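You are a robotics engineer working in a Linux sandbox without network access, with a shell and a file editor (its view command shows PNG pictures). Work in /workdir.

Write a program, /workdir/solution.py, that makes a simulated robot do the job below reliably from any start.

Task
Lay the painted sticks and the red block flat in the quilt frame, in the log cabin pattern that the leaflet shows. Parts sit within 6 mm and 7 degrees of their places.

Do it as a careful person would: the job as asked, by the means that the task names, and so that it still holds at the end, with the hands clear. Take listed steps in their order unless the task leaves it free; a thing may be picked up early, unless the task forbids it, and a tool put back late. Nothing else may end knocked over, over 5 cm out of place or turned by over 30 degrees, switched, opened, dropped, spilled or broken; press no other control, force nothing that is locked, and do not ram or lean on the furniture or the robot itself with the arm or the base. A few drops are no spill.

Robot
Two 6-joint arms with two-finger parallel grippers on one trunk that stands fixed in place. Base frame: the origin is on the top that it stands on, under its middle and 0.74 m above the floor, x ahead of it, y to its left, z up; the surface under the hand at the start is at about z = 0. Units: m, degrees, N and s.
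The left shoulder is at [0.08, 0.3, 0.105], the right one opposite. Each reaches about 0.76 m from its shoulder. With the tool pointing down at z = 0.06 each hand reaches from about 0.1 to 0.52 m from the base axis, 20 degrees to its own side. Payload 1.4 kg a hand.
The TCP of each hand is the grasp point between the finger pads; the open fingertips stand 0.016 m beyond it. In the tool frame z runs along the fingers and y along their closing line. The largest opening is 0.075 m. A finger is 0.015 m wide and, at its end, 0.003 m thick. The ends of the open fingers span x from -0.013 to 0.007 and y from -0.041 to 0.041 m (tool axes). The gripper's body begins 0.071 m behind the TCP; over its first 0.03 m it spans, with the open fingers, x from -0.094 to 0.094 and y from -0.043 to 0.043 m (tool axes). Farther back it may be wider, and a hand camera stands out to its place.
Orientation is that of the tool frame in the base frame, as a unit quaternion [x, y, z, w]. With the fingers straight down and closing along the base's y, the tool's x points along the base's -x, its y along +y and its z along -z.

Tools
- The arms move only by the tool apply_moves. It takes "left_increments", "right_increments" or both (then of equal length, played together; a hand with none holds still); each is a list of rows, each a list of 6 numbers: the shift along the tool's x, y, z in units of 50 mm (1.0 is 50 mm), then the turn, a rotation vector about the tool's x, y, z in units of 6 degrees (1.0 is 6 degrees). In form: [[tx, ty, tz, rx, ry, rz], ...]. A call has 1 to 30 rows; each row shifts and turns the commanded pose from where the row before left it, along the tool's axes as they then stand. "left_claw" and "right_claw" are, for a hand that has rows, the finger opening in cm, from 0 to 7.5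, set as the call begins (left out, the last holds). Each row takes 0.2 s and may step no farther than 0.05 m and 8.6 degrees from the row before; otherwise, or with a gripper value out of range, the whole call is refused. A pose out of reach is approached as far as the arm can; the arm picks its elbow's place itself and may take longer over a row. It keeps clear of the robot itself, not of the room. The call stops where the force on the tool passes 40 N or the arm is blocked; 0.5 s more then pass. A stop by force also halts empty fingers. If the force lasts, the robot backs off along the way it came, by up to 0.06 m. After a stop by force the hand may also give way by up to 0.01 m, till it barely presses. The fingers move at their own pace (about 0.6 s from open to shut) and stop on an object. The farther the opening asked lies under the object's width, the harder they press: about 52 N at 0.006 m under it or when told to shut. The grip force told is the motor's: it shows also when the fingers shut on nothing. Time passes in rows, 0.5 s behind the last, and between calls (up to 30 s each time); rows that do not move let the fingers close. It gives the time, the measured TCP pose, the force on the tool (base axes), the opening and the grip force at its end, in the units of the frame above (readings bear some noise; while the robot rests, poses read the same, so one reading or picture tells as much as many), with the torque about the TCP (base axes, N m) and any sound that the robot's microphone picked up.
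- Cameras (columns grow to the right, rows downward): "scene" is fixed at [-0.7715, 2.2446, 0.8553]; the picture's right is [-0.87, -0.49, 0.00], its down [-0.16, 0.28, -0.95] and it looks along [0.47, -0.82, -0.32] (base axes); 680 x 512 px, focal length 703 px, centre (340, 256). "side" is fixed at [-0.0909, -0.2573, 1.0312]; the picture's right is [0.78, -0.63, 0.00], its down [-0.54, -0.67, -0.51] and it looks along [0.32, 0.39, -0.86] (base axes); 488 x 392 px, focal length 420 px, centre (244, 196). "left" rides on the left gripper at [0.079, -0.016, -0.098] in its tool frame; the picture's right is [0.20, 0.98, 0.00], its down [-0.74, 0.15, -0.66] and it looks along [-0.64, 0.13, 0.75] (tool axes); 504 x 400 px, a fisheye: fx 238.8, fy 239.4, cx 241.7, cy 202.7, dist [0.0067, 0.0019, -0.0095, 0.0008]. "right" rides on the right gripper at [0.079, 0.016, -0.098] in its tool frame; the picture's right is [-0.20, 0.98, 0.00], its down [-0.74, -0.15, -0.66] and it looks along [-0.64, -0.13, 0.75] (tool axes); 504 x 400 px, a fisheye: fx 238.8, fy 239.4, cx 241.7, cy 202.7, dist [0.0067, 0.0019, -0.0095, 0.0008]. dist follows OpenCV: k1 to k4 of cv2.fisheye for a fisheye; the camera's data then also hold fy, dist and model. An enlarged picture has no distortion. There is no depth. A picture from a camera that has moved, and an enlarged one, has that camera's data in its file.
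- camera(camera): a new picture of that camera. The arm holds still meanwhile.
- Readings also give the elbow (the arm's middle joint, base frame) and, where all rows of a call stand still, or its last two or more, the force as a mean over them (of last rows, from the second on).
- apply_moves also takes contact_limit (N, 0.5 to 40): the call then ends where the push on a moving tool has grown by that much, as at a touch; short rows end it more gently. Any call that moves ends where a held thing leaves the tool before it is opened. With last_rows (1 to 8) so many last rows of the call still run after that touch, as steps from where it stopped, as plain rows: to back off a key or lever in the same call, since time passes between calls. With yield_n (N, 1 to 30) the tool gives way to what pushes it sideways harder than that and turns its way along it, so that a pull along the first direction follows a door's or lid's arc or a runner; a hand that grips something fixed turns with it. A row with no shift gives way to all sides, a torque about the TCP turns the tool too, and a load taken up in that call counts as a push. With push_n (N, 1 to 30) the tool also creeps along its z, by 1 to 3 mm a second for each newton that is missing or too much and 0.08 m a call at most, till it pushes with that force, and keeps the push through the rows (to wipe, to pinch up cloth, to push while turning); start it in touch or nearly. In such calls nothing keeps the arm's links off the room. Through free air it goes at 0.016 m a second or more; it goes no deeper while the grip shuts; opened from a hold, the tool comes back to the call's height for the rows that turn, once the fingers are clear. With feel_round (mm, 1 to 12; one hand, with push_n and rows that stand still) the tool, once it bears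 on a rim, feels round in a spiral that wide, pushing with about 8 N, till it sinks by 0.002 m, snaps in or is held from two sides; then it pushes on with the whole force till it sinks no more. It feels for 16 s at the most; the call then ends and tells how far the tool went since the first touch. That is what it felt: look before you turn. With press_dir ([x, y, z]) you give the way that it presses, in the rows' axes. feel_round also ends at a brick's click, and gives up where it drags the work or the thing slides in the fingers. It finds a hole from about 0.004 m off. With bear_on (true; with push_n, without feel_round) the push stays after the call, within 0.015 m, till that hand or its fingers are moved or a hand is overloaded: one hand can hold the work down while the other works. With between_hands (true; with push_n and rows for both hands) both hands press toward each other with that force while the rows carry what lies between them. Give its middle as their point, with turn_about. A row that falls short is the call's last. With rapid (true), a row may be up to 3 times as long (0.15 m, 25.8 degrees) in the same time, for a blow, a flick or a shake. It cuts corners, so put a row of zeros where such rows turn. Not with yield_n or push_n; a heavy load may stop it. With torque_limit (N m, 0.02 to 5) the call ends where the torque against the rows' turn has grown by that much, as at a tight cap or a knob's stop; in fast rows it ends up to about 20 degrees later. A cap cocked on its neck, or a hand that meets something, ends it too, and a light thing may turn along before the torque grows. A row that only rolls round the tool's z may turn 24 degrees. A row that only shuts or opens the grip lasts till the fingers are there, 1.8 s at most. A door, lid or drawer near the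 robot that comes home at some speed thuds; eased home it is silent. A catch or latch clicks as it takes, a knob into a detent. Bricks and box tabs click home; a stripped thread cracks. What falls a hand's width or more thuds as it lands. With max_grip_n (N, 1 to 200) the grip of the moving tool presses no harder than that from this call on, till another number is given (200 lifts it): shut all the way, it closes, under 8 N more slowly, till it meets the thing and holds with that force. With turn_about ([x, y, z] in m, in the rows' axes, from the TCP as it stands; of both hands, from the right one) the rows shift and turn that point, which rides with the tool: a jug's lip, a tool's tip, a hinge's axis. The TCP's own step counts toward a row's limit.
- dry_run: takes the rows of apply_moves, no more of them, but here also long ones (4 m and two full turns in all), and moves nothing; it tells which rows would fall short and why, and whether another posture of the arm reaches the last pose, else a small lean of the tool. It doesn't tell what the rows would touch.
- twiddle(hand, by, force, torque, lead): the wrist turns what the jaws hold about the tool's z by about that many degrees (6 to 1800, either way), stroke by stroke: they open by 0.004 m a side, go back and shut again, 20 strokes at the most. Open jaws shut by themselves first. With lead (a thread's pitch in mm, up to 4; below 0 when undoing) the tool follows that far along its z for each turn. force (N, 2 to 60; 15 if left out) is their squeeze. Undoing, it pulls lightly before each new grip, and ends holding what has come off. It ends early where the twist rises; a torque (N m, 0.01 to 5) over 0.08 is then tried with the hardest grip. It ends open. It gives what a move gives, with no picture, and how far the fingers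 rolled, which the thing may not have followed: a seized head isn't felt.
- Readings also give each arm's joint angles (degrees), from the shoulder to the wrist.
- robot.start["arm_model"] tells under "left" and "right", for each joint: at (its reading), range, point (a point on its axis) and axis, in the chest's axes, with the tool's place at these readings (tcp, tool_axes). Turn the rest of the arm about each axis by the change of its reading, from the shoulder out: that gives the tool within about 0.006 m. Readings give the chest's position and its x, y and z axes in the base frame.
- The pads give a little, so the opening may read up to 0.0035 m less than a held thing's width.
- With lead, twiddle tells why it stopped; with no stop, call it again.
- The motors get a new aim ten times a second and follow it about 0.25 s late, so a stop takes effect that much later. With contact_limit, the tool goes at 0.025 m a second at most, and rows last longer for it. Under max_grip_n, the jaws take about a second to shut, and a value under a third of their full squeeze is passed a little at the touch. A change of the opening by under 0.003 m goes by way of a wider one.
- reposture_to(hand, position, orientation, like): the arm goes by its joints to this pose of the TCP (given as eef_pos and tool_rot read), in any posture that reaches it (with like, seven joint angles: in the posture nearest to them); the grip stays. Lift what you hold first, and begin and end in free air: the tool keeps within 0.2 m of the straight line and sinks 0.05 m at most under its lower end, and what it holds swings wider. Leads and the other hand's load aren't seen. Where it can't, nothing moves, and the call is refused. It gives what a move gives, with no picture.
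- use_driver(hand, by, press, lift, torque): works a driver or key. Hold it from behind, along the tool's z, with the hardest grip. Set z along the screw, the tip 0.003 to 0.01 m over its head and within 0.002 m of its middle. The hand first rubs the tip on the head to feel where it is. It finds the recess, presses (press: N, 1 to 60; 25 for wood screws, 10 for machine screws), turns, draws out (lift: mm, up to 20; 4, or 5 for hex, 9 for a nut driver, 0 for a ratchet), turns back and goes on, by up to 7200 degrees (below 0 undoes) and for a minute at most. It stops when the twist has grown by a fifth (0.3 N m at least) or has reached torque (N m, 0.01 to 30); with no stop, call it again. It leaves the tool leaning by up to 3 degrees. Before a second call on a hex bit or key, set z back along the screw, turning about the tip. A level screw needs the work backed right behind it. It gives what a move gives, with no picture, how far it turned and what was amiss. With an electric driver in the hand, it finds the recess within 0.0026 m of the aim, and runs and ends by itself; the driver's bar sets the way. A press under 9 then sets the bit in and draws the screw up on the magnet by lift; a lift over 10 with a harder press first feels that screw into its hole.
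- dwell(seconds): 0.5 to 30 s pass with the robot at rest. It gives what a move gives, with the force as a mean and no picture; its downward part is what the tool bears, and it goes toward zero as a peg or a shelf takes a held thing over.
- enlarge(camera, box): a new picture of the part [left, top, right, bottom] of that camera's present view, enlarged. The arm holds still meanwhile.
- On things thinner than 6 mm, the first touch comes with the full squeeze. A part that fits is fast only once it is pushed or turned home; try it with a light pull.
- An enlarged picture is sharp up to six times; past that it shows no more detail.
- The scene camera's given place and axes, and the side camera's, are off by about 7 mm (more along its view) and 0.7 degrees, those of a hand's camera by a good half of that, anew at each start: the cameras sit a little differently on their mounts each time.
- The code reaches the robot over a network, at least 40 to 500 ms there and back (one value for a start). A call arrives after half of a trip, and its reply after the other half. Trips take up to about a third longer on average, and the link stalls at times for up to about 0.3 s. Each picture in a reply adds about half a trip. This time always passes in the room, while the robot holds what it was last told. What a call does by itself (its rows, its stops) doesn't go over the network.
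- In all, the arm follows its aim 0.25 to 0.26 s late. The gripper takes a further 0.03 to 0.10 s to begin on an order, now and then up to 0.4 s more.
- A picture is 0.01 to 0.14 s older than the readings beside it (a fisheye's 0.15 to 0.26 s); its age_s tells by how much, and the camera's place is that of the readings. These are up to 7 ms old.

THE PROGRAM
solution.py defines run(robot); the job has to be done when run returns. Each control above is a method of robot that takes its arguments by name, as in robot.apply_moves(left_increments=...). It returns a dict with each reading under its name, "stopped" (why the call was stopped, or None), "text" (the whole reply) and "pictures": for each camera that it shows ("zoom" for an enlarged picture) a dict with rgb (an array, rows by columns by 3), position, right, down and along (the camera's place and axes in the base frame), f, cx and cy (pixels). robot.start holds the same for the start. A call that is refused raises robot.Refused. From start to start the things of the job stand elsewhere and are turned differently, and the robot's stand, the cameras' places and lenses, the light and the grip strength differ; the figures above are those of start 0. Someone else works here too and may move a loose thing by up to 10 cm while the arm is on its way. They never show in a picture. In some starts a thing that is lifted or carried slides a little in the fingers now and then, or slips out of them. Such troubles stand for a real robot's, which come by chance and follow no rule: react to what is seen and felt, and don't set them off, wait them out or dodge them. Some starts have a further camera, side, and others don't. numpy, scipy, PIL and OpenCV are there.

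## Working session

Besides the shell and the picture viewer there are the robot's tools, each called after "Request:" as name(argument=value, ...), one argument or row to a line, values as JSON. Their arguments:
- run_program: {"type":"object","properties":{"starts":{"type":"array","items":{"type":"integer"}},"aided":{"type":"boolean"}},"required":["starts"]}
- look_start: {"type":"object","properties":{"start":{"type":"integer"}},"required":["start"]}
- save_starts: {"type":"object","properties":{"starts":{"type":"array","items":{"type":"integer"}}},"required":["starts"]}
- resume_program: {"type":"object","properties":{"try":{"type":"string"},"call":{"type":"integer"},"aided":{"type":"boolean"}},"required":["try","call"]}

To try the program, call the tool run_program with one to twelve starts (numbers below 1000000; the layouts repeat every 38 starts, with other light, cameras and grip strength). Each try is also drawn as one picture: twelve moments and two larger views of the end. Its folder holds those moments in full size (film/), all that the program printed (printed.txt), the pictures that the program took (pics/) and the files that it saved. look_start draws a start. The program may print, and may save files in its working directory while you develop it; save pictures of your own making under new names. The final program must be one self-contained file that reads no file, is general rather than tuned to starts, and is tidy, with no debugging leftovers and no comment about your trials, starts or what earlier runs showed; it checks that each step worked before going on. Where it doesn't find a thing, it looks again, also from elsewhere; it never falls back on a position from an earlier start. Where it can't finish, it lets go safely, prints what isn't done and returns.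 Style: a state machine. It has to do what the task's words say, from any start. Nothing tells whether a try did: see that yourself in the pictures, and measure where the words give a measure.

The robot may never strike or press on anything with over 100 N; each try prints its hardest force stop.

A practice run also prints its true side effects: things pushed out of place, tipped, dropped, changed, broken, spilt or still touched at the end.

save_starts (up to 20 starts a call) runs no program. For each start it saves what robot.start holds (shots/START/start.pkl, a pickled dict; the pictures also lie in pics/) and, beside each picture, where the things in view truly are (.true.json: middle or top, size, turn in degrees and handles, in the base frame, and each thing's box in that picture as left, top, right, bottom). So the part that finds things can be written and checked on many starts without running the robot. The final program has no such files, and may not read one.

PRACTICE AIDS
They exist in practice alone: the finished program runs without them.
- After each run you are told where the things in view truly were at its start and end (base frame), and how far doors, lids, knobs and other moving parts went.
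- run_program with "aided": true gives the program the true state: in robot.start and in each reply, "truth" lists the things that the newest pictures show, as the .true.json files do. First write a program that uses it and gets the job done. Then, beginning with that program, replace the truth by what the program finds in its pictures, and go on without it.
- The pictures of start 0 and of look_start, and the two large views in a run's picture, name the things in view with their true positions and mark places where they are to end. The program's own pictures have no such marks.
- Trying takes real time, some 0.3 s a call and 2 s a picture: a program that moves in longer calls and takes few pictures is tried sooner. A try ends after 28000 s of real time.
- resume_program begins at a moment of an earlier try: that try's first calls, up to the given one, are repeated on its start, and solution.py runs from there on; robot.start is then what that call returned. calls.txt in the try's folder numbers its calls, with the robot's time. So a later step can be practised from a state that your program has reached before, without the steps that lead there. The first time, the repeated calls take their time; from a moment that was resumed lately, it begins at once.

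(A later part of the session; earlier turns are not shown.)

```bash
cd /workdir; wc -l src/*.py; cat dev/build.sh; cat src/p00_head.py src/p10_geometry.py src/p20_kinematics.py src/p30_things.py
```

```text
   10 src/p00_head.py
   89 src/p10_geometry.py
   85 src/p20_kinematics.py
  119 src/p30_things.py
  263 src/p40_vision.py
  172 src/p50_calibration.py
  151 src/p60_arm.py
  153 src/p70_world.py
  137 src/p75_scout.py
  283 src/p80_planning.py
  422 src/p90_job.py
 1884 total
#!/bin/bash
cat /workdir/src/p*.py > /workdir/dev/quilt.py
"""Lay the painted sticks and the red block in the quilt frame, in the log cabin pattern."""

import contextlib
import itertools
from dataclasses import dataclass, field

import cv2
import numpy as np
from scipy.spatial.transform import Rotation

# --------------------------------------------------------------------------- geometry

MM = 1e-3
DEG = np.pi / 180


def turn(axis, angle):
    """Rotation(s) about a coordinate axis as 4 x 4 poses."""
    angle = np.asarray(angle, float)
    out = np.tile(np.eye(4), angle.shape + (1, 1))
    i, j = (axis + 1) % 3, (axis + 2) % 3
    out[..., i, i] = out[..., j, j] = np.cos(angle)
    out[..., j, i] = np.sin(angle)
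    out[..., i, j] = -np.sin(angle)
    return out


def shift(x=0.0, y=0.0, z=0.0):
    """Translation(s) as 4 x 4 poses."""
    offset = np.stack(np.broadcast_arrays(x, y, z), -1)
    out = np.tile(np.eye(4), offset.shape[:-1] + (1, 1))
    out[..., :3, 3] = offset
    return out


def make_pose(position, rotation):
    u, _, vt = np.linalg.svd(rotation)
    out = shift(*position)
    out[:3, :3] = u @ vt
    return out


def flat_pose(x, y, yaw, z=0.0):
    return shift(x, y, z) @ turn(2, yaw)


def yaw_of(pose):
    return np.arctan2(pose[..., 1, 0], pose[..., 0, 0])


def wrap(angle, period=2 * np.pi):
    return (angle + period / 2) % period - period / 2


def inv(pose):
    out = np.zeros_like(pose)
    out[..., :3, :3] = np.swapaxes(pose[..., :3, :3], -1, -2)
    out[..., :3, 3:] = -out[..., :3, :3] @ pose[..., :3, 3:]
    out[..., 3, 3] = 1.0
    return out


def from_vector(vector):
    """Pose(s) of a shift and a rotation vector."""
    vector = np.array(vector, float)
    out = shift(*np.moveaxis(vector[..., :3], -1, 0))
    rotation = Rotation.from_rotvec(vector[..., 3:].reshape(-1, 3)).as_matrix()
    out[..., :3, :3] = rotation.reshape(out[..., :3, :3].shape)
    return out


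def to_vector(pose):
    """Shift and rotation vector of a pose or of a stack of poses."""
    rotation = Rotation.from_matrix(pose[..., :3, :3].reshape(-1, 3, 3)).as_rotvec()
    return np.concatenate([pose[..., :3, 3], rotation.reshape(pose.shape[:-2] + (3,))], -1)


def carry(pose, points):
    """Points (n x 3) under a pose or a stack of poses."""
    return np.asarray(points) @ np.swapaxes(pose[..., :3, :3], -1, -2) + pose[..., None, :3, 3]


def between(start, end, share):
    """The pose that lies a share of the straight way from start to end."""
    return start @ from_vector(share * to_vector(inv(start) @ end))


def grid(*axes):
    """All combinations of the values, one array for each axis."""
    return [values.ravel() for values in np.meshgrid(*axes, indexing="ij")]


def box_corners(half):
    return np.stack(grid(*[(-1, 1)] * 3), -1) * half


DOWN = turn(1, np.pi)


# --------------------------------------------------------------------------- arm model

class Kinematics:
    """Closed-form model of one arm: azimuth, three pitch joints, sideways tilt and roll."""

    JOINTS = [0, 1, 3, 4, 5, 6]

    def __init__(self, start, hand):
        model = start["arm_model"][hand]
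        chest = np.array(start["chest position"])
        points = np.array(model["point"])[self.JOINTS] + chest
        axes = np.array(model["axis"])[self.JOINTS]
        tool = make_pose(model["tcp"] + chest, np.array(model["tool_axes"]).T)
        wrist = points[4] + axes[4] * (axes[4] @ (points[5] - points[4]))
        self.base = points[0, :2]
        self.shoulder = np.linalg.norm(points[1, :2] - self.base), points[1, 2]
        self.links = np.linalg.norm(np.diff([*points[1:4], wrist], axis=0), axis=1)
        self.tcp = tool[:3, :3].T @ (tool[:3, 3] - wrist)
        q = self.inverse(tool)
        self.sign = np.sign((self.axes(q) * axes).sum(1))
        self.zero = q - self.sign * np.array(model["at"])[self.JOINTS] * DEG
        ranges = np.array(model["range"])[self.JOINTS] * DEG
        self.low, self.high = (np.sort(self.zero[:, None] + self.sign[:, None] * ranges) + (6 * DEG, -6 * DEG)).T
        self.low[2] = 12 * DEG

    def frames(self, q):
        """Poses at the shoulder, the elbow, the forearm's end, the wrist and the TCP."""
        q = np.moveaxis(q, -1, 0)
        shoulder = (shift(*self.base) @ turn(2, q[0])
                    @ shift(self.shoulder[0], 0, self.shoulder[1]) @ turn(1, q[1]))
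        elbow = shoulder @ shift(z=self.links[0]) @ turn(1, q[2])
        forearm = elbow @ shift(z=self.links[1]) @ turn(1, q[3])
        wrist = forearm @ shift(z=self.links[2]) @ turn(0, q[4])
        return shoulder, elbow, forearm, wrist, wrist @ turn(2, q[5]) @ shift(*self.tcp)

    def forward(self, q):
        return self.frames(q)[-1]

    def axes(self, q):
        shoulder, _, _, wrist, _ = self.frames(q)
        return np.array([(0, 0, 1)] + [shoulder[:3, 1]] * 3 + [wrist[:3, 0], wrist[:3, 2]])

    def inverse(self, pose):
        """Joint angles with the elbow up; NaN where the pose is out of reach."""
        wrist = pose[..., :3, 3] - pose[..., :3, :3] @ self.tcp
        x, y = wrist[..., 0] - self.base[0], wrist[..., 1] - self.base[1]
        azimuth = np.arctan2(y, x)
        local = turn(2, -azimuth) @ pose
        pitch = np.arctan2(local[..., 0, 2], local[..., 2, 2]) % (2 * np.pi)
        tilt = np.arcsin(np.clip(-local[..., 1, 2], -1, 1))
        roll = np.arctan2(local[..., 1, 0], local[..., 1, 1])
        upper, lower, last = self.links
        out = np.hypot(x, y) - self.shoulder[0] - last * np.sin(pitch)
        up = wrist[..., 2] - self.shoulder[1] - last * np.cos(pitch)
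        cosine = (out ** 2 + up ** 2 - upper ** 2 - lower ** 2) / (2 * upper * lower)
        elbow = np.arccos(np.where(np.abs(cosine) <= 1, cosine, np.nan))
        lift = np.arctan2(out, up) - np.arctan2(lower * np.sin(elbow), upper + lower * cosine)
        return np.stack([azimuth, lift, elbow, pitch - lift - elbow, tilt, roll], -1)

    def room(self, q):
        """The least angle left of the joints' working ranges; negative where there is no solution."""
        return np.nan_to_num(np.minimum(q - self.low, self.high - q).min(-1), nan=-1.0)

    def load(self, q):
        """Rough torque of the arm's own weight about each joint."""
        shoulder, elbow, forearm, wrist, tool = (f[..., :3, :] for f in self.frames(q))
        hand = tool[..., 3] - 0.11 * tool[..., 2] - 0.04 * tool[..., 0]
        masses = [(1.4, (shoulder[..., 3] + elbow[..., 3]) / 2),
                  (1.2, (elbow[..., 3] + forearm[..., 3]) / 2), (0.45, wrist[..., 3]), (1.0, hand)]
        torques = np.zeros(q.shape)
        for k, (frame, axis) in enumerate([(shoulder, 1), (elbow, 1), (forearm, 1), (wrist, 0)]):
            lever = sum(mass * (centre - frame[..., 3]) for mass, centre in masses[k:])
            torques[..., k + 1] = 9.81 * (lever[..., 0] * frame[..., 1, axis]
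                                          - lever[..., 1] * frame[..., 0, axis])
        return torques

    def read(self, reply, hand):
        """Joint angles of a reply, sharpened with its finer TCP position."""
        q = self.zero + self.sign * np.array(reply[f"{hand}_joint angles"])[self.JOINTS] * DEG
        places = self.forward(q + np.vstack([np.zeros(6), 1e-5 * np.eye(6)]))[:, :3, 3]
        slope = (places[1:] - places[0]).T / 1e-5
        miss = np.array(reply[f"{hand}_eef_pos"]) - places[0]
        return q + slope.T @ np.linalg.solve(slope @ slope.T + 0.02 * np.eye(3), miss)


# --------------------------------------------------------------------------- things

# Colours of upward faces, as multiples of the table's grey.
PAINTS = {
    "red": (1.07, 0.23, 0.30), "yellow": (1.42, 1.23, 0.55), "teal": (0.30, 0.95, 1.06),
    "pink": (1.45, 1.06, 1.14), "purple": (0.56, 0.43, 0.75), "beige": (1.25, 1.08, 0.84),
    "blue": (0.58, 0.72, 1.01), "white": (1.40, 1.41, 1.49), "black": (0.25, 0.25, 0.26),
    "brown": (0.86, 0.65, 0.50), "green": (0.84, 0.95, 0.84), "grey": (0.92, 0.92, 0.92),
}
DARK_PAINTS = ("black",)
SECTION, ROUNDING = 18 * MM, 1.5 * MM
FRAME_OUTER, FRAME_INNER = 106.5 * MM, 90.45 * MM
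FRAME_FLOOR, FRAME_TOP = 11.1 * MM, 20 * MM
TRAY_FLOOR, TRAY_TOP, TRAY_RIM = 5 * MM, 14 * MM, 5 * MM
LEAFLET_SLANT = turn(1, -62 * DEG)


class Outline:
    """The edge of a painted rectangle that faces up, as points with outward normals.

    Its edges may be rounded, and with a depth it stands for the silhouette of the box beneath it.
    """

    def __init__(self, half_x, half_y, z, paint, rounding=0.0, depth=0.0, place=np.eye(4)):
        self.half, self.z, self.paint = np.array([half_x, half_y]), z, paint
        self.rounding, self.depth, self.centred = rounding, depth, not place[:3, 3].any()
        points, normals, sides = [], [], []
        for side, (out, along) in enumerate([(half_x, half_y), (half_y, half_x)] * 2):
            steps = np.linspace(-1, 1, int(np.clip(along / (2 * MM), 6, 36))) * (along - 3.2 * MM)
            facing = place @ turn(2, side * np.pi / 2)
            points.append(carry(facing, np.stack(np.broadcast_arrays(out, steps, z), -1)))
            normals += [facing[:3, 0]] * len(steps)
            sides += [side] * len(steps)
        self.points, self.normals, self.sides = np.vstack(points), np.array(normals), np.array(sides)

    def seen_from(self, eye):
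        """Where the edge shows from an eye (or a stack of them) in the thing's axes."""
        ray = eye[..., None, :] - self.points
        angle = np.pi / 2 + np.arctan2((ray * self.normals).sum(-1), ray[..., 2])[..., None]
        angle = np.clip(angle, 0, np.pi if self.depth else 50 * DEG)
        down = self.rounding * (1 - np.cos(angle)) + (self.depth - 2 * self.rounding) * (angle > np.pi / 2)
        return self.points - self.normals * self.rounding * (1 - np.sin(angle)) - down * (0, 0, 1)


@dataclass(eq=False)
class Thing:
    """Something on the table: its outlines, its solid boxes (pose, half sizes) and its pose."""

    name: str
    outlines: list
    boxes: list
    period: float = np.pi
    rest: float = 0.0
    pose: np.ndarray = None

    def solids(self, pose=None):
        pose = self.pose if pose is None else pose
        return [] if pose is None else [(pose @ place, half) for place, half in self.boxes]

    def covers(self, points, pose=None):
        """Which points lie within its extent, seen from above."""
        pose = self.pose if pose is None else pose
        extent = np.max([np.abs(carry(place, box_corners(half))).max(0) for place, half in self.boxes], 0)
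        return (np.abs((points - pose[:3, 3]) @ pose[:3, :3]) < extent)[..., :2].all(-1)


def rim_boxes(half_x, half_y, width, height):
    return [(turn(2, side * np.pi / 2) @ shift(out - width / 2, 0, height / 2),
             np.array([width / 2, along, height / 2]))
            for side, (out, along) in enumerate([(half_x, half_y), (half_y, half_x)] * 2)]


def make_frame(laid=()):
    """The frame, with the parts that lie in their slots as further outlines and boxes."""
    outlines = [Outline(FRAME_OUTER, FRAME_OUTER, FRAME_TOP, "brown")]
    if len(laid) < 4:
        outlines.append(Outline(*[FRAME_INNER - 0.3 * MM] * 2, FRAME_FLOOR + 1 * MM, "beige"))
    outlines += [Outline(*part.half, part.paint, ROUNDING, place=part.slot) for part in laid[-6:]]
    boxes = rim_boxes(FRAME_OUTER, FRAME_OUTER, FRAME_OUTER - FRAME_INNER, FRAME_TOP)
    boxes += [(part.slot, part.half) for part in laid]
    return Thing("quilt frame", outlines, boxes, 2 * np.pi if laid else np.pi / 2)


def make_tray(pose, half):
    return Thing("tray", [], rim_boxes(*half, TRAY_RIM, TRAY_TOP), pose=pose)


def make_leaflet(pose):
    """The leaflet with the room behind it that its stand takes, and a margin."""
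    board = LEAFLET_SLANT @ shift(0.15, 0, -0.085), np.array([0.16, 0.217, 0.09])
    return Thing("leaflet", [], [board], pose=pose)


class Part(Thing):
    """A stick or the block. Its slot is its pose in the frame, with y towards the middle."""

    def __init__(self, name, paint, length, width, slot):
        self.paint, self.slot, self.is_block = paint, slot, length == width
        self.half, self.sightings = np.array([length, width, SECTION]) / 2, []
        outline = Outline(*self.half, paint, ROUNDING, SECTION if paint in DARK_PAINTS else 0.0)
        super().__init__(name, [outline], [(np.eye(4), self.half)],
                         period=np.pi / 2 if self.is_block else np.pi, rest=SECTION / 2)


def make_parts():
    """The leaflet's parts in its order: ring by ring from the outside, the block last."""
    parts, level = [], FRAME_FLOOR + SECTION / 2
    rings = [("black", "white"), ("blue", "beige"), ("purple", "pink"), ("teal", "yellow")]
    for ring, (dark, light) in enumerate(rings):
        span = (10 - 2 * ring) * SECTION
        wall = FRAME_INNER - ring * SECTION
        sides = [("long", dark, 0, 0.0), ("short", dark, 1, -0.5),
                 ("long", light, 1, -0.5), ("short", light, 2, 0.0)]
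        for side, (size, paint, shorter, along) in enumerate(sides):
            slot = turn(2, -(side + 1) * np.pi / 2) @ shift(along * SECTION, SECTION / 2 - wall, level)
            parts.append(Part(f"{size} {paint} stick", paint, span - shorter * SECTION, SECTION, slot))
    return parts + [Part("red block", "red", 2 * SECTION, 2 * SECTION, shift(z=level))]
```

```bash
cd /workdir; cat src/p40_vision.py
```

```text
# --------------------------------------------------------------------------- vision

def tone(colours):
    """Hue and brightness in a space where paints lie about one unit of noise wide."""
    lifted = np.asarray(colours, np.float32) + 0.06
    total = lifted.sum(-1)
    return np.stack([20 * (lifted[..., 0] - lifted[..., 2]) / total,
                     50 * lifted[..., 1] / total, 3.2 * np.log(total)], -1)


SWELL = 0.4
TONES = {paint: tone(colour) for paint, colour in PAINTS.items()}


def likeness(tones, outline):
    """How much tones look like an outline's paint; a silhouette takes in its shaded sides."""
    gaps = tones - TONES[outline.paint]
    if outline.depth:
        gaps[..., 2] -= np.clip(gaps[..., 2], -1.8, 0.3)
        gaps[..., :2] *= 0.8
    return np.exp(-0.5 * (gaps ** 2).sum(-1))


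def sample(image, pixels):
    """Values between the pixels; NaN outside the picture."""
    return cv2.remap(image, pixels.astype(np.float32), None, cv2.INTER_LINEAR,
                     borderMode=cv2.BORDER_CONSTANT, borderValue=(np.nan,) * 4)


def blocked(points, eye, solids):
    """Which points one of the boxes hides from the eye."""
    if not solids:
        return np.zeros(len(points), bool)
    poses, halves = (np.array(column)[:, None] for column in zip(*solids))
    start = (points - poses[..., :3, 3]) @ poses[:, 0, :3, :3]
    way = (eye - points) @ poses[:, 0, :3, :3] + 1e-9
    near, far = (-halves - start) / way, (halves - start) / way
    enter, leave = np.minimum(near, far).max(-1), np.maximum(near, far).min(-1)
    return ((np.maximum(enter, 0) < leave) & (enter < 1)).any(0)


class Lens:
    """A hand camera's fisheye."""

    def __init__(self, data):
        self.focal = np.array([data["f"], data.get("fy", data["f"])])
        self.centre = np.array([data["cx"], data["cy"]]) - 0.5
        self.bend = np.r_[np.array(data["dist"])[::-1], 1.0]
        rows, columns = data["rgb"].shape[:2]
        self.all_rays = self.rays(np.stack(np.meshgrid(np.arange(columns), np.arange(rows)), -1))

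    def project(self, points):
        radius = np.hypot(points[..., 0], points[..., 1]) + 1e-12
        angle = np.minimum(np.arctan2(radius, points[..., 2]), 1.5)
        scale = angle * np.polyval(self.bend, angle ** 2) / radius
        return points[..., :2] * scale[..., None] * self.focal + self.centre

    def rays(self, pixels):
        flat = (pixels - self.centre) / self.focal
        angle = radius = np.linalg.norm(flat, axis=-1, keepdims=True) + 1e-12
        for _ in range(4):
            angle = radius / np.polyval(self.bend, angle ** 2)
        return np.concatenate([flat * np.sin(angle) / radius, np.cos(angle)], -1)


@dataclass
class Fit:
    """Where a thing appears to be, and how well the picture bears that out."""

    pose: np.ndarray
    weight: np.ndarray
    pull: np.ndarray
    visible: np.ndarray
    support: np.ndarray
    least_share: float
    strain: float

    def good(self, sides=3, share=0.7):
        found = (self.visible > 0.25) & (self.support > 0.5 * self.visible)
        return (np.any(found.reshape(-1, 4).sum(1) >= sides) and self.strain < 5
                and self.support.sum() >= share * self.visible.sum())

    def firm(self, share):
        """Whether edges were found both along and across the thing that fix its place on the table."""
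        level = self.weight[np.ix_([0, 1, 5], [0, 1, 5])] * np.outer(*[(0.3 * MM, 0.3 * MM, 0.2 * DEG)] * 2)
        return np.linalg.eigvalsh(level).min() > 0.7 and self.strain < 5 and self.least_share > share


class Picture:
    """A hand camera's picture in the table's light, with the gripper blanked out."""

    def __init__(self, rgb, lens, camera, hidden):
        self.lens, self.camera = lens, camera
        colours = cv2.GaussianBlur(rgb.astype(np.float32), (0, 0), 0.5)
        colours[hidden] = np.nan
        self.colours = colours / self.table_grey(colours)
        self.tones = tone(self.colours)
        self.labels = None

    def table_grey(self, colours):
        spots = colours[::5, ::5].reshape(-1, 3)
        rays = self.lens.all_rays[::5, ::5].reshape(-1, 3) @ self.camera[:3, :3].T
        level = spots.mean(1)
        grey = (rays[:, 2] < -0.25) & (level > 60) & (np.ptp(spots, axis=1) < 0.16 * level)
        grey &= 2 * spots[:, 1] < 1.045 * (spots[:, 0] + spots[:, 2])
        return np.median(spots[grey], 0) if grey.sum() > 40 else np.full(3, 140, np.float32)

    def project(self, points):
        return self.lens.project((points - self.camera[:3, 3]) @ self.camera[:3, :3])

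    def blobs(self, paint, height):
        """Borders of the patches of one paint, laid on the level plane at this height."""
        if self.labels is None:
            gaps = [((self.tones - known) ** 2).sum(-1) for known in TONES.values()]
            self.labels = np.where(np.min(gaps, 0) < 6, np.argmin(gaps, 0), -1)
        mask = (self.labels == list(TONES).index(paint)).astype(np.uint8)
        mask = cv2.morphologyEx(mask, cv2.MORPH_OPEN, np.ones((3, 3)))
        for contour in cv2.findContours(mask, cv2.RETR_EXTERNAL, cv2.CHAIN_APPROX_NONE)[0]:
            rays = self.lens.all_rays[contour[:, 0, 1], contour[:, 0, 0]] @ self.camera[:3, :3].T
            rays = rays[rays[:, 2] < -0.2]
            if len(rays) >= 20:
                yield self.camera[:2, 3] + rays[:, :2] * (height - self.camera[2, 3]) / rays[:, 2:]

    def agreement(self, thing, poses, margin):
        """For each pose, how well the paints lie just inside the outlines and not outside."""
        total = 0.0
        for outline in thing.outlines:
            points = outline.seen_from((inv(poses) @ self.camera)[:, :3, 3])[:, ::2]
            inside, outside = (
                likeness(sample(self.tones, self.project(carry(poses, points + step * outline.normals[::2]))), outline)
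                for step in (-margin, margin))
            total = total + np.nan_to_num(inside - outside - 0.1).mean(-1)
        return total / len(thing.outlines)

    def guesses(self, thing, height, margin):
        """Poses that set one of the thing's outlines into a corner of a patch of its paint."""
        turns = turn(2, np.arange(0, thing.period - 1e-6, 4 * DEG))
        for outline in [each for each in thing.outlines if each.centred]:
            for blob in self.blobs(outline.paint, height + outline.z):
                local = blob @ turns[:, :2, :2]
                low, high = local.min(1) + outline.half, local.max(1) - outline.half
                fitting = np.flatnonzero((high - low > -0.6 * outline.half).all(1))
                if len(fitting) and np.ptp(local, axis=1).max() < 8 * outline.half.max():
                    xs, ys = np.stack([low, (low + high) / 2, high])[:, fitting].transpose(2, 0, 1)
                    poses = (turns[fitting] @ shift(xs[:, None], ys[None], height)).reshape(-1, 4, 4)
                    scores = self.agreement(thing, poses, margin)
                    yield scores.max(), poses[scores.argmax()]

    def edges(self, outline, pose, radius):
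        """Offsets in pixels from the outline's points to the edges found, with their slopes."""
        local = outline.seen_from((inv(pose) @ self.camera)[:3, 3])
        points = carry(pose, local)
        pixels = self.project(points)
        slopes = np.stack([self.project(points + 1e-5 * axis) - pixels for axis in pose[:3, :3].T], -1) / 1e-5
        along = np.einsum("nij,nj->ni", slopes, np.cross(outline.normals, (0, 0, 1)))
        across = along[:, ::-1] * (1, -1) / (np.linalg.norm(along, axis=1, keepdims=True) + 1e-9)
        slopes = np.einsum("ni,nij->nj", across, slopes)
        outward = np.sign((slopes * outline.normals).sum(1))[:, None]
        step = 1.0 if radius > 3 else 0.5
        steps = np.arange(-radius - 4 * step, radius + 4.5 * step, step)
        line = pixels[:, None] + steps[:, None] * (across * outward)[:, None]
        like = likeness(sample(self.tones, line), outline)
        inside, outside = (like[:, :-8] + like[:, 1:-7]) / 2, (like[:, 8:] + like[:, 7:-1]) / 2
        if radius > 3:
            score = (like[:, 2:-6] + inside - like[:, 6:-2] - outside) / 2
            least = 0.12
        else:
            colours = sample(self.colours, line)
            score = np.linalg.norm(colours[:, 5:-3] - colours[:, 3:-5], axis=-1) * (inside > 0.03)
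            least = 0.05
        steps, rows = steps[4:-4], np.arange(len(points))
        visible = np.isfinite(inside + outside)[:, len(steps) // 2]
        best = np.nan_to_num(score * (1 - 0.3 * (steps / radius) ** 2)).argmax(1).clip(1, len(steps) - 2)
        before, peak, after = (score[rows, best + k] for k in (-1, 0, 1))
        part = 0.5 * (before - after) / np.minimum(before - 2 * peak + after, -1e-6)
        offsets = np.where((peak > least) & (np.abs(part) < 1), steps[best] + step * part, np.nan)
        slopes = slopes * outward
        return offsets, np.hstack([slopes, np.cross(local, slopes)]), visible

    def fit(self, thing, guess, spread, reach, solids=()):
        """Draw the outlines onto the picture's edges, from a guess with this spread (6 values)."""
        prior = np.diag(1 / np.r_[spread, SWELL] ** 2)
        sides = np.concatenate([line.sides + 4 * k for k, line in enumerate(thing.outlines)])
        normals = np.vstack([line.normals for line in thing.outlines])
        play = np.concatenate([np.full(len(line.sides), 0 if line.centred else 0.8 * MM) for line in thing.outlines])
        radii = [round(reach * 0.65 ** k) for k in (0, 0, 1, 2, 3, 4, 5) if reach * 0.65 ** k > 3.5]
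        pose = guess
        for radius in radii + [3, 2, 2]:
            found = [self.edges(outline, pose, radius) for outline in thing.outlines]
            offsets, slopes, visible = (np.concatenate(column) for column in zip(*found))
            if radius > 2:
                eye = self.camera[:3, 3]
                points = np.vstack([line.seen_from((inv(pose) @ self.camera)[:3, 3]) for line in thing.outlines])
                inner, outer = (carry(pose, points + step * normals + (0, 0, 3 * MM)) for step in (-1.5 * MM, 1.5 * MM))
                own = thing.solids(pose) if len(thing.boxes) > 1 else []
                hidden = blocked(inner, eye, [*solids, *own]) | blocked(outer, eye, solids)
            visible &= ~hidden
            used = visible & np.isfinite(offsets)
            # Blur makes a thing look a little fatter or thinner all round; that is a seventh unknown.
            offsets, slopes = offsets[used], np.c_[slopes[used], np.ones(used.sum())]
            drift, change = np.r_[to_vector(inv(guess) @ pose), 0], np.zeros(7)
            scale = radius / 4 if radius > 2 else 0.35
            noise = scale ** 2 * (1 + 0.1 * np.bincount(sides[used])[sides[used]])
            for wide in (3, 2, 1.5, 1, 1):
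                trust = 1 / (1 + ((offsets - slopes @ change) / (wide * scale)) ** 2) / noise
                weight = slopes.T @ (slopes * trust[:, None])
                change = np.linalg.solve(weight + prior, slopes.T @ (trust * offsets) - prior @ drift)
            pose = pose @ from_vector(change[:6])
        misses = offsets - slopes @ change
        count = np.bincount(sides)
        weight = weight[:6, :6] - np.outer(weight[6, :6], weight[6, :6]) / (weight + prior)[6, 6]
        backed = np.abs(misses) < np.maximum(1, play[used] * np.linalg.norm(slopes[:, :3], axis=1))
        across = (np.abs(normals[:, 1]) > 0.5).astype(int)
        return Fit(pose, weight, (slopes.T @ (trust * misses))[:6], np.bincount(sides, visible) / count,
                   np.bincount(sides[used], backed, len(count)) / count,
                   (np.bincount(across[used], backed, 2) / (np.bincount(across, visible) + 1)).min(),
                   np.abs((drift + change)[:6] / spread)[2:5].max())


def find_leaflet(shots):
    """The stand whose slanted face shows two rows of coloured panels within a plain margin."""
    up, across = grid([0.012, 0.03, 0.07, 0.112, 0.128, 0.144, 0.158, 0.19, 0.23, 0.243, 0.28, 0.34],
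                      np.outer([-1, 1], [0.05, 0.14, 0.178, 0.189, 0.199, 0.21, 0.25]).ravel())
    printed = (np.abs(across) < 0.195) & ((np.abs(up - 0.07) < 0.05) | (np.abs(up - 0.195) < 0.045))
    points = carry(LEAFLET_SLANT, np.c_[up, across, 0 * up])
    views = []
    for shot in shots:
        picture = shot.picture()
        coloured = np.minimum(np.linalg.norm(picture.tones[..., :2] - TONES["grey"][:2], axis=-1), 1)
        views.append((picture.lens, inv(picture.camera), cv2.blur(coloured, (3, 3))))
    best, spans = np.array([0.55, 0.0, 0.0]), np.array([0.15, 0.6, 12 * DEG])
    for counts in [(9, 31, 3), (7, 7, 7), (7, 7, 5)]:
        places = best + np.stack(grid(*[np.linspace(-1, 1, count) for count in counts]), -1) * spans
        total, count = 0.0, 0.1
        for lens, to_camera, coloured in views:
            seen = sample(coloured, lens.project(carry(to_camera @ flat_pose(*places.T), points)))
            total, count = total + np.nan_to_num(seen), count + np.isfinite(seen)
        scores = (total / count) @ np.where(printed, 1 / printed.sum(), -1 / (~printed).sum())
        best, spans = places[scores.argmax()], 2 * spans / (np.array(counts) - 1)
    return make_leaflet(flat_pose(*best)) if scores.max() > 0.25 else None


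def find_trays(shots):
    """The large green rectangles in a view from above that is pieced together from the pictures."""
    cell, corner = 3 * MM, np.array([0.0, -1.0])
    places = corner + cell * np.stack(np.meshgrid(np.arange(250), np.arange(667)), -1)
    points = np.dstack([places, np.full(places.shape[:2], TRAY_TOP - 3 * MM)])
    votes = np.zeros(places.shape[:2])
    for shot in shots:
        picture = shot.picture()
        warmth, green, _ = np.moveaxis(sample(picture.tones, picture.project(points)) - TONES["grey"], -1, 0)
        weight = picture.camera[2, 3] ** 4 / ((points - picture.camera[:3, 3]) ** 2).sum(-1) ** 4
        plain = (np.abs(warmth) < 1.2) & (np.abs(green) < 2.2)
        votes += np.where(plain, weight * np.clip(green - 0.6, -0.5, 0.5), 0)
    mask = cv2.morphologyEx((votes > 0).astype(np.uint8), cv2.MORPH_OPEN, np.ones((3, 3)))
    trays = []
    for contour in cv2.findContours(mask, cv2.RETR_EXTERNAL, cv2.CHAIN_APPROX_NONE)[0]:
        centre, size, angle = cv2.minAreaRect(contour)
        if min(size) * cell > 0.15:
            trays.append(make_tray(flat_pose(*corner + cell * np.array(centre), angle * DEG), cell * (np.array(size) / 2 - 1)))
    return trays
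```

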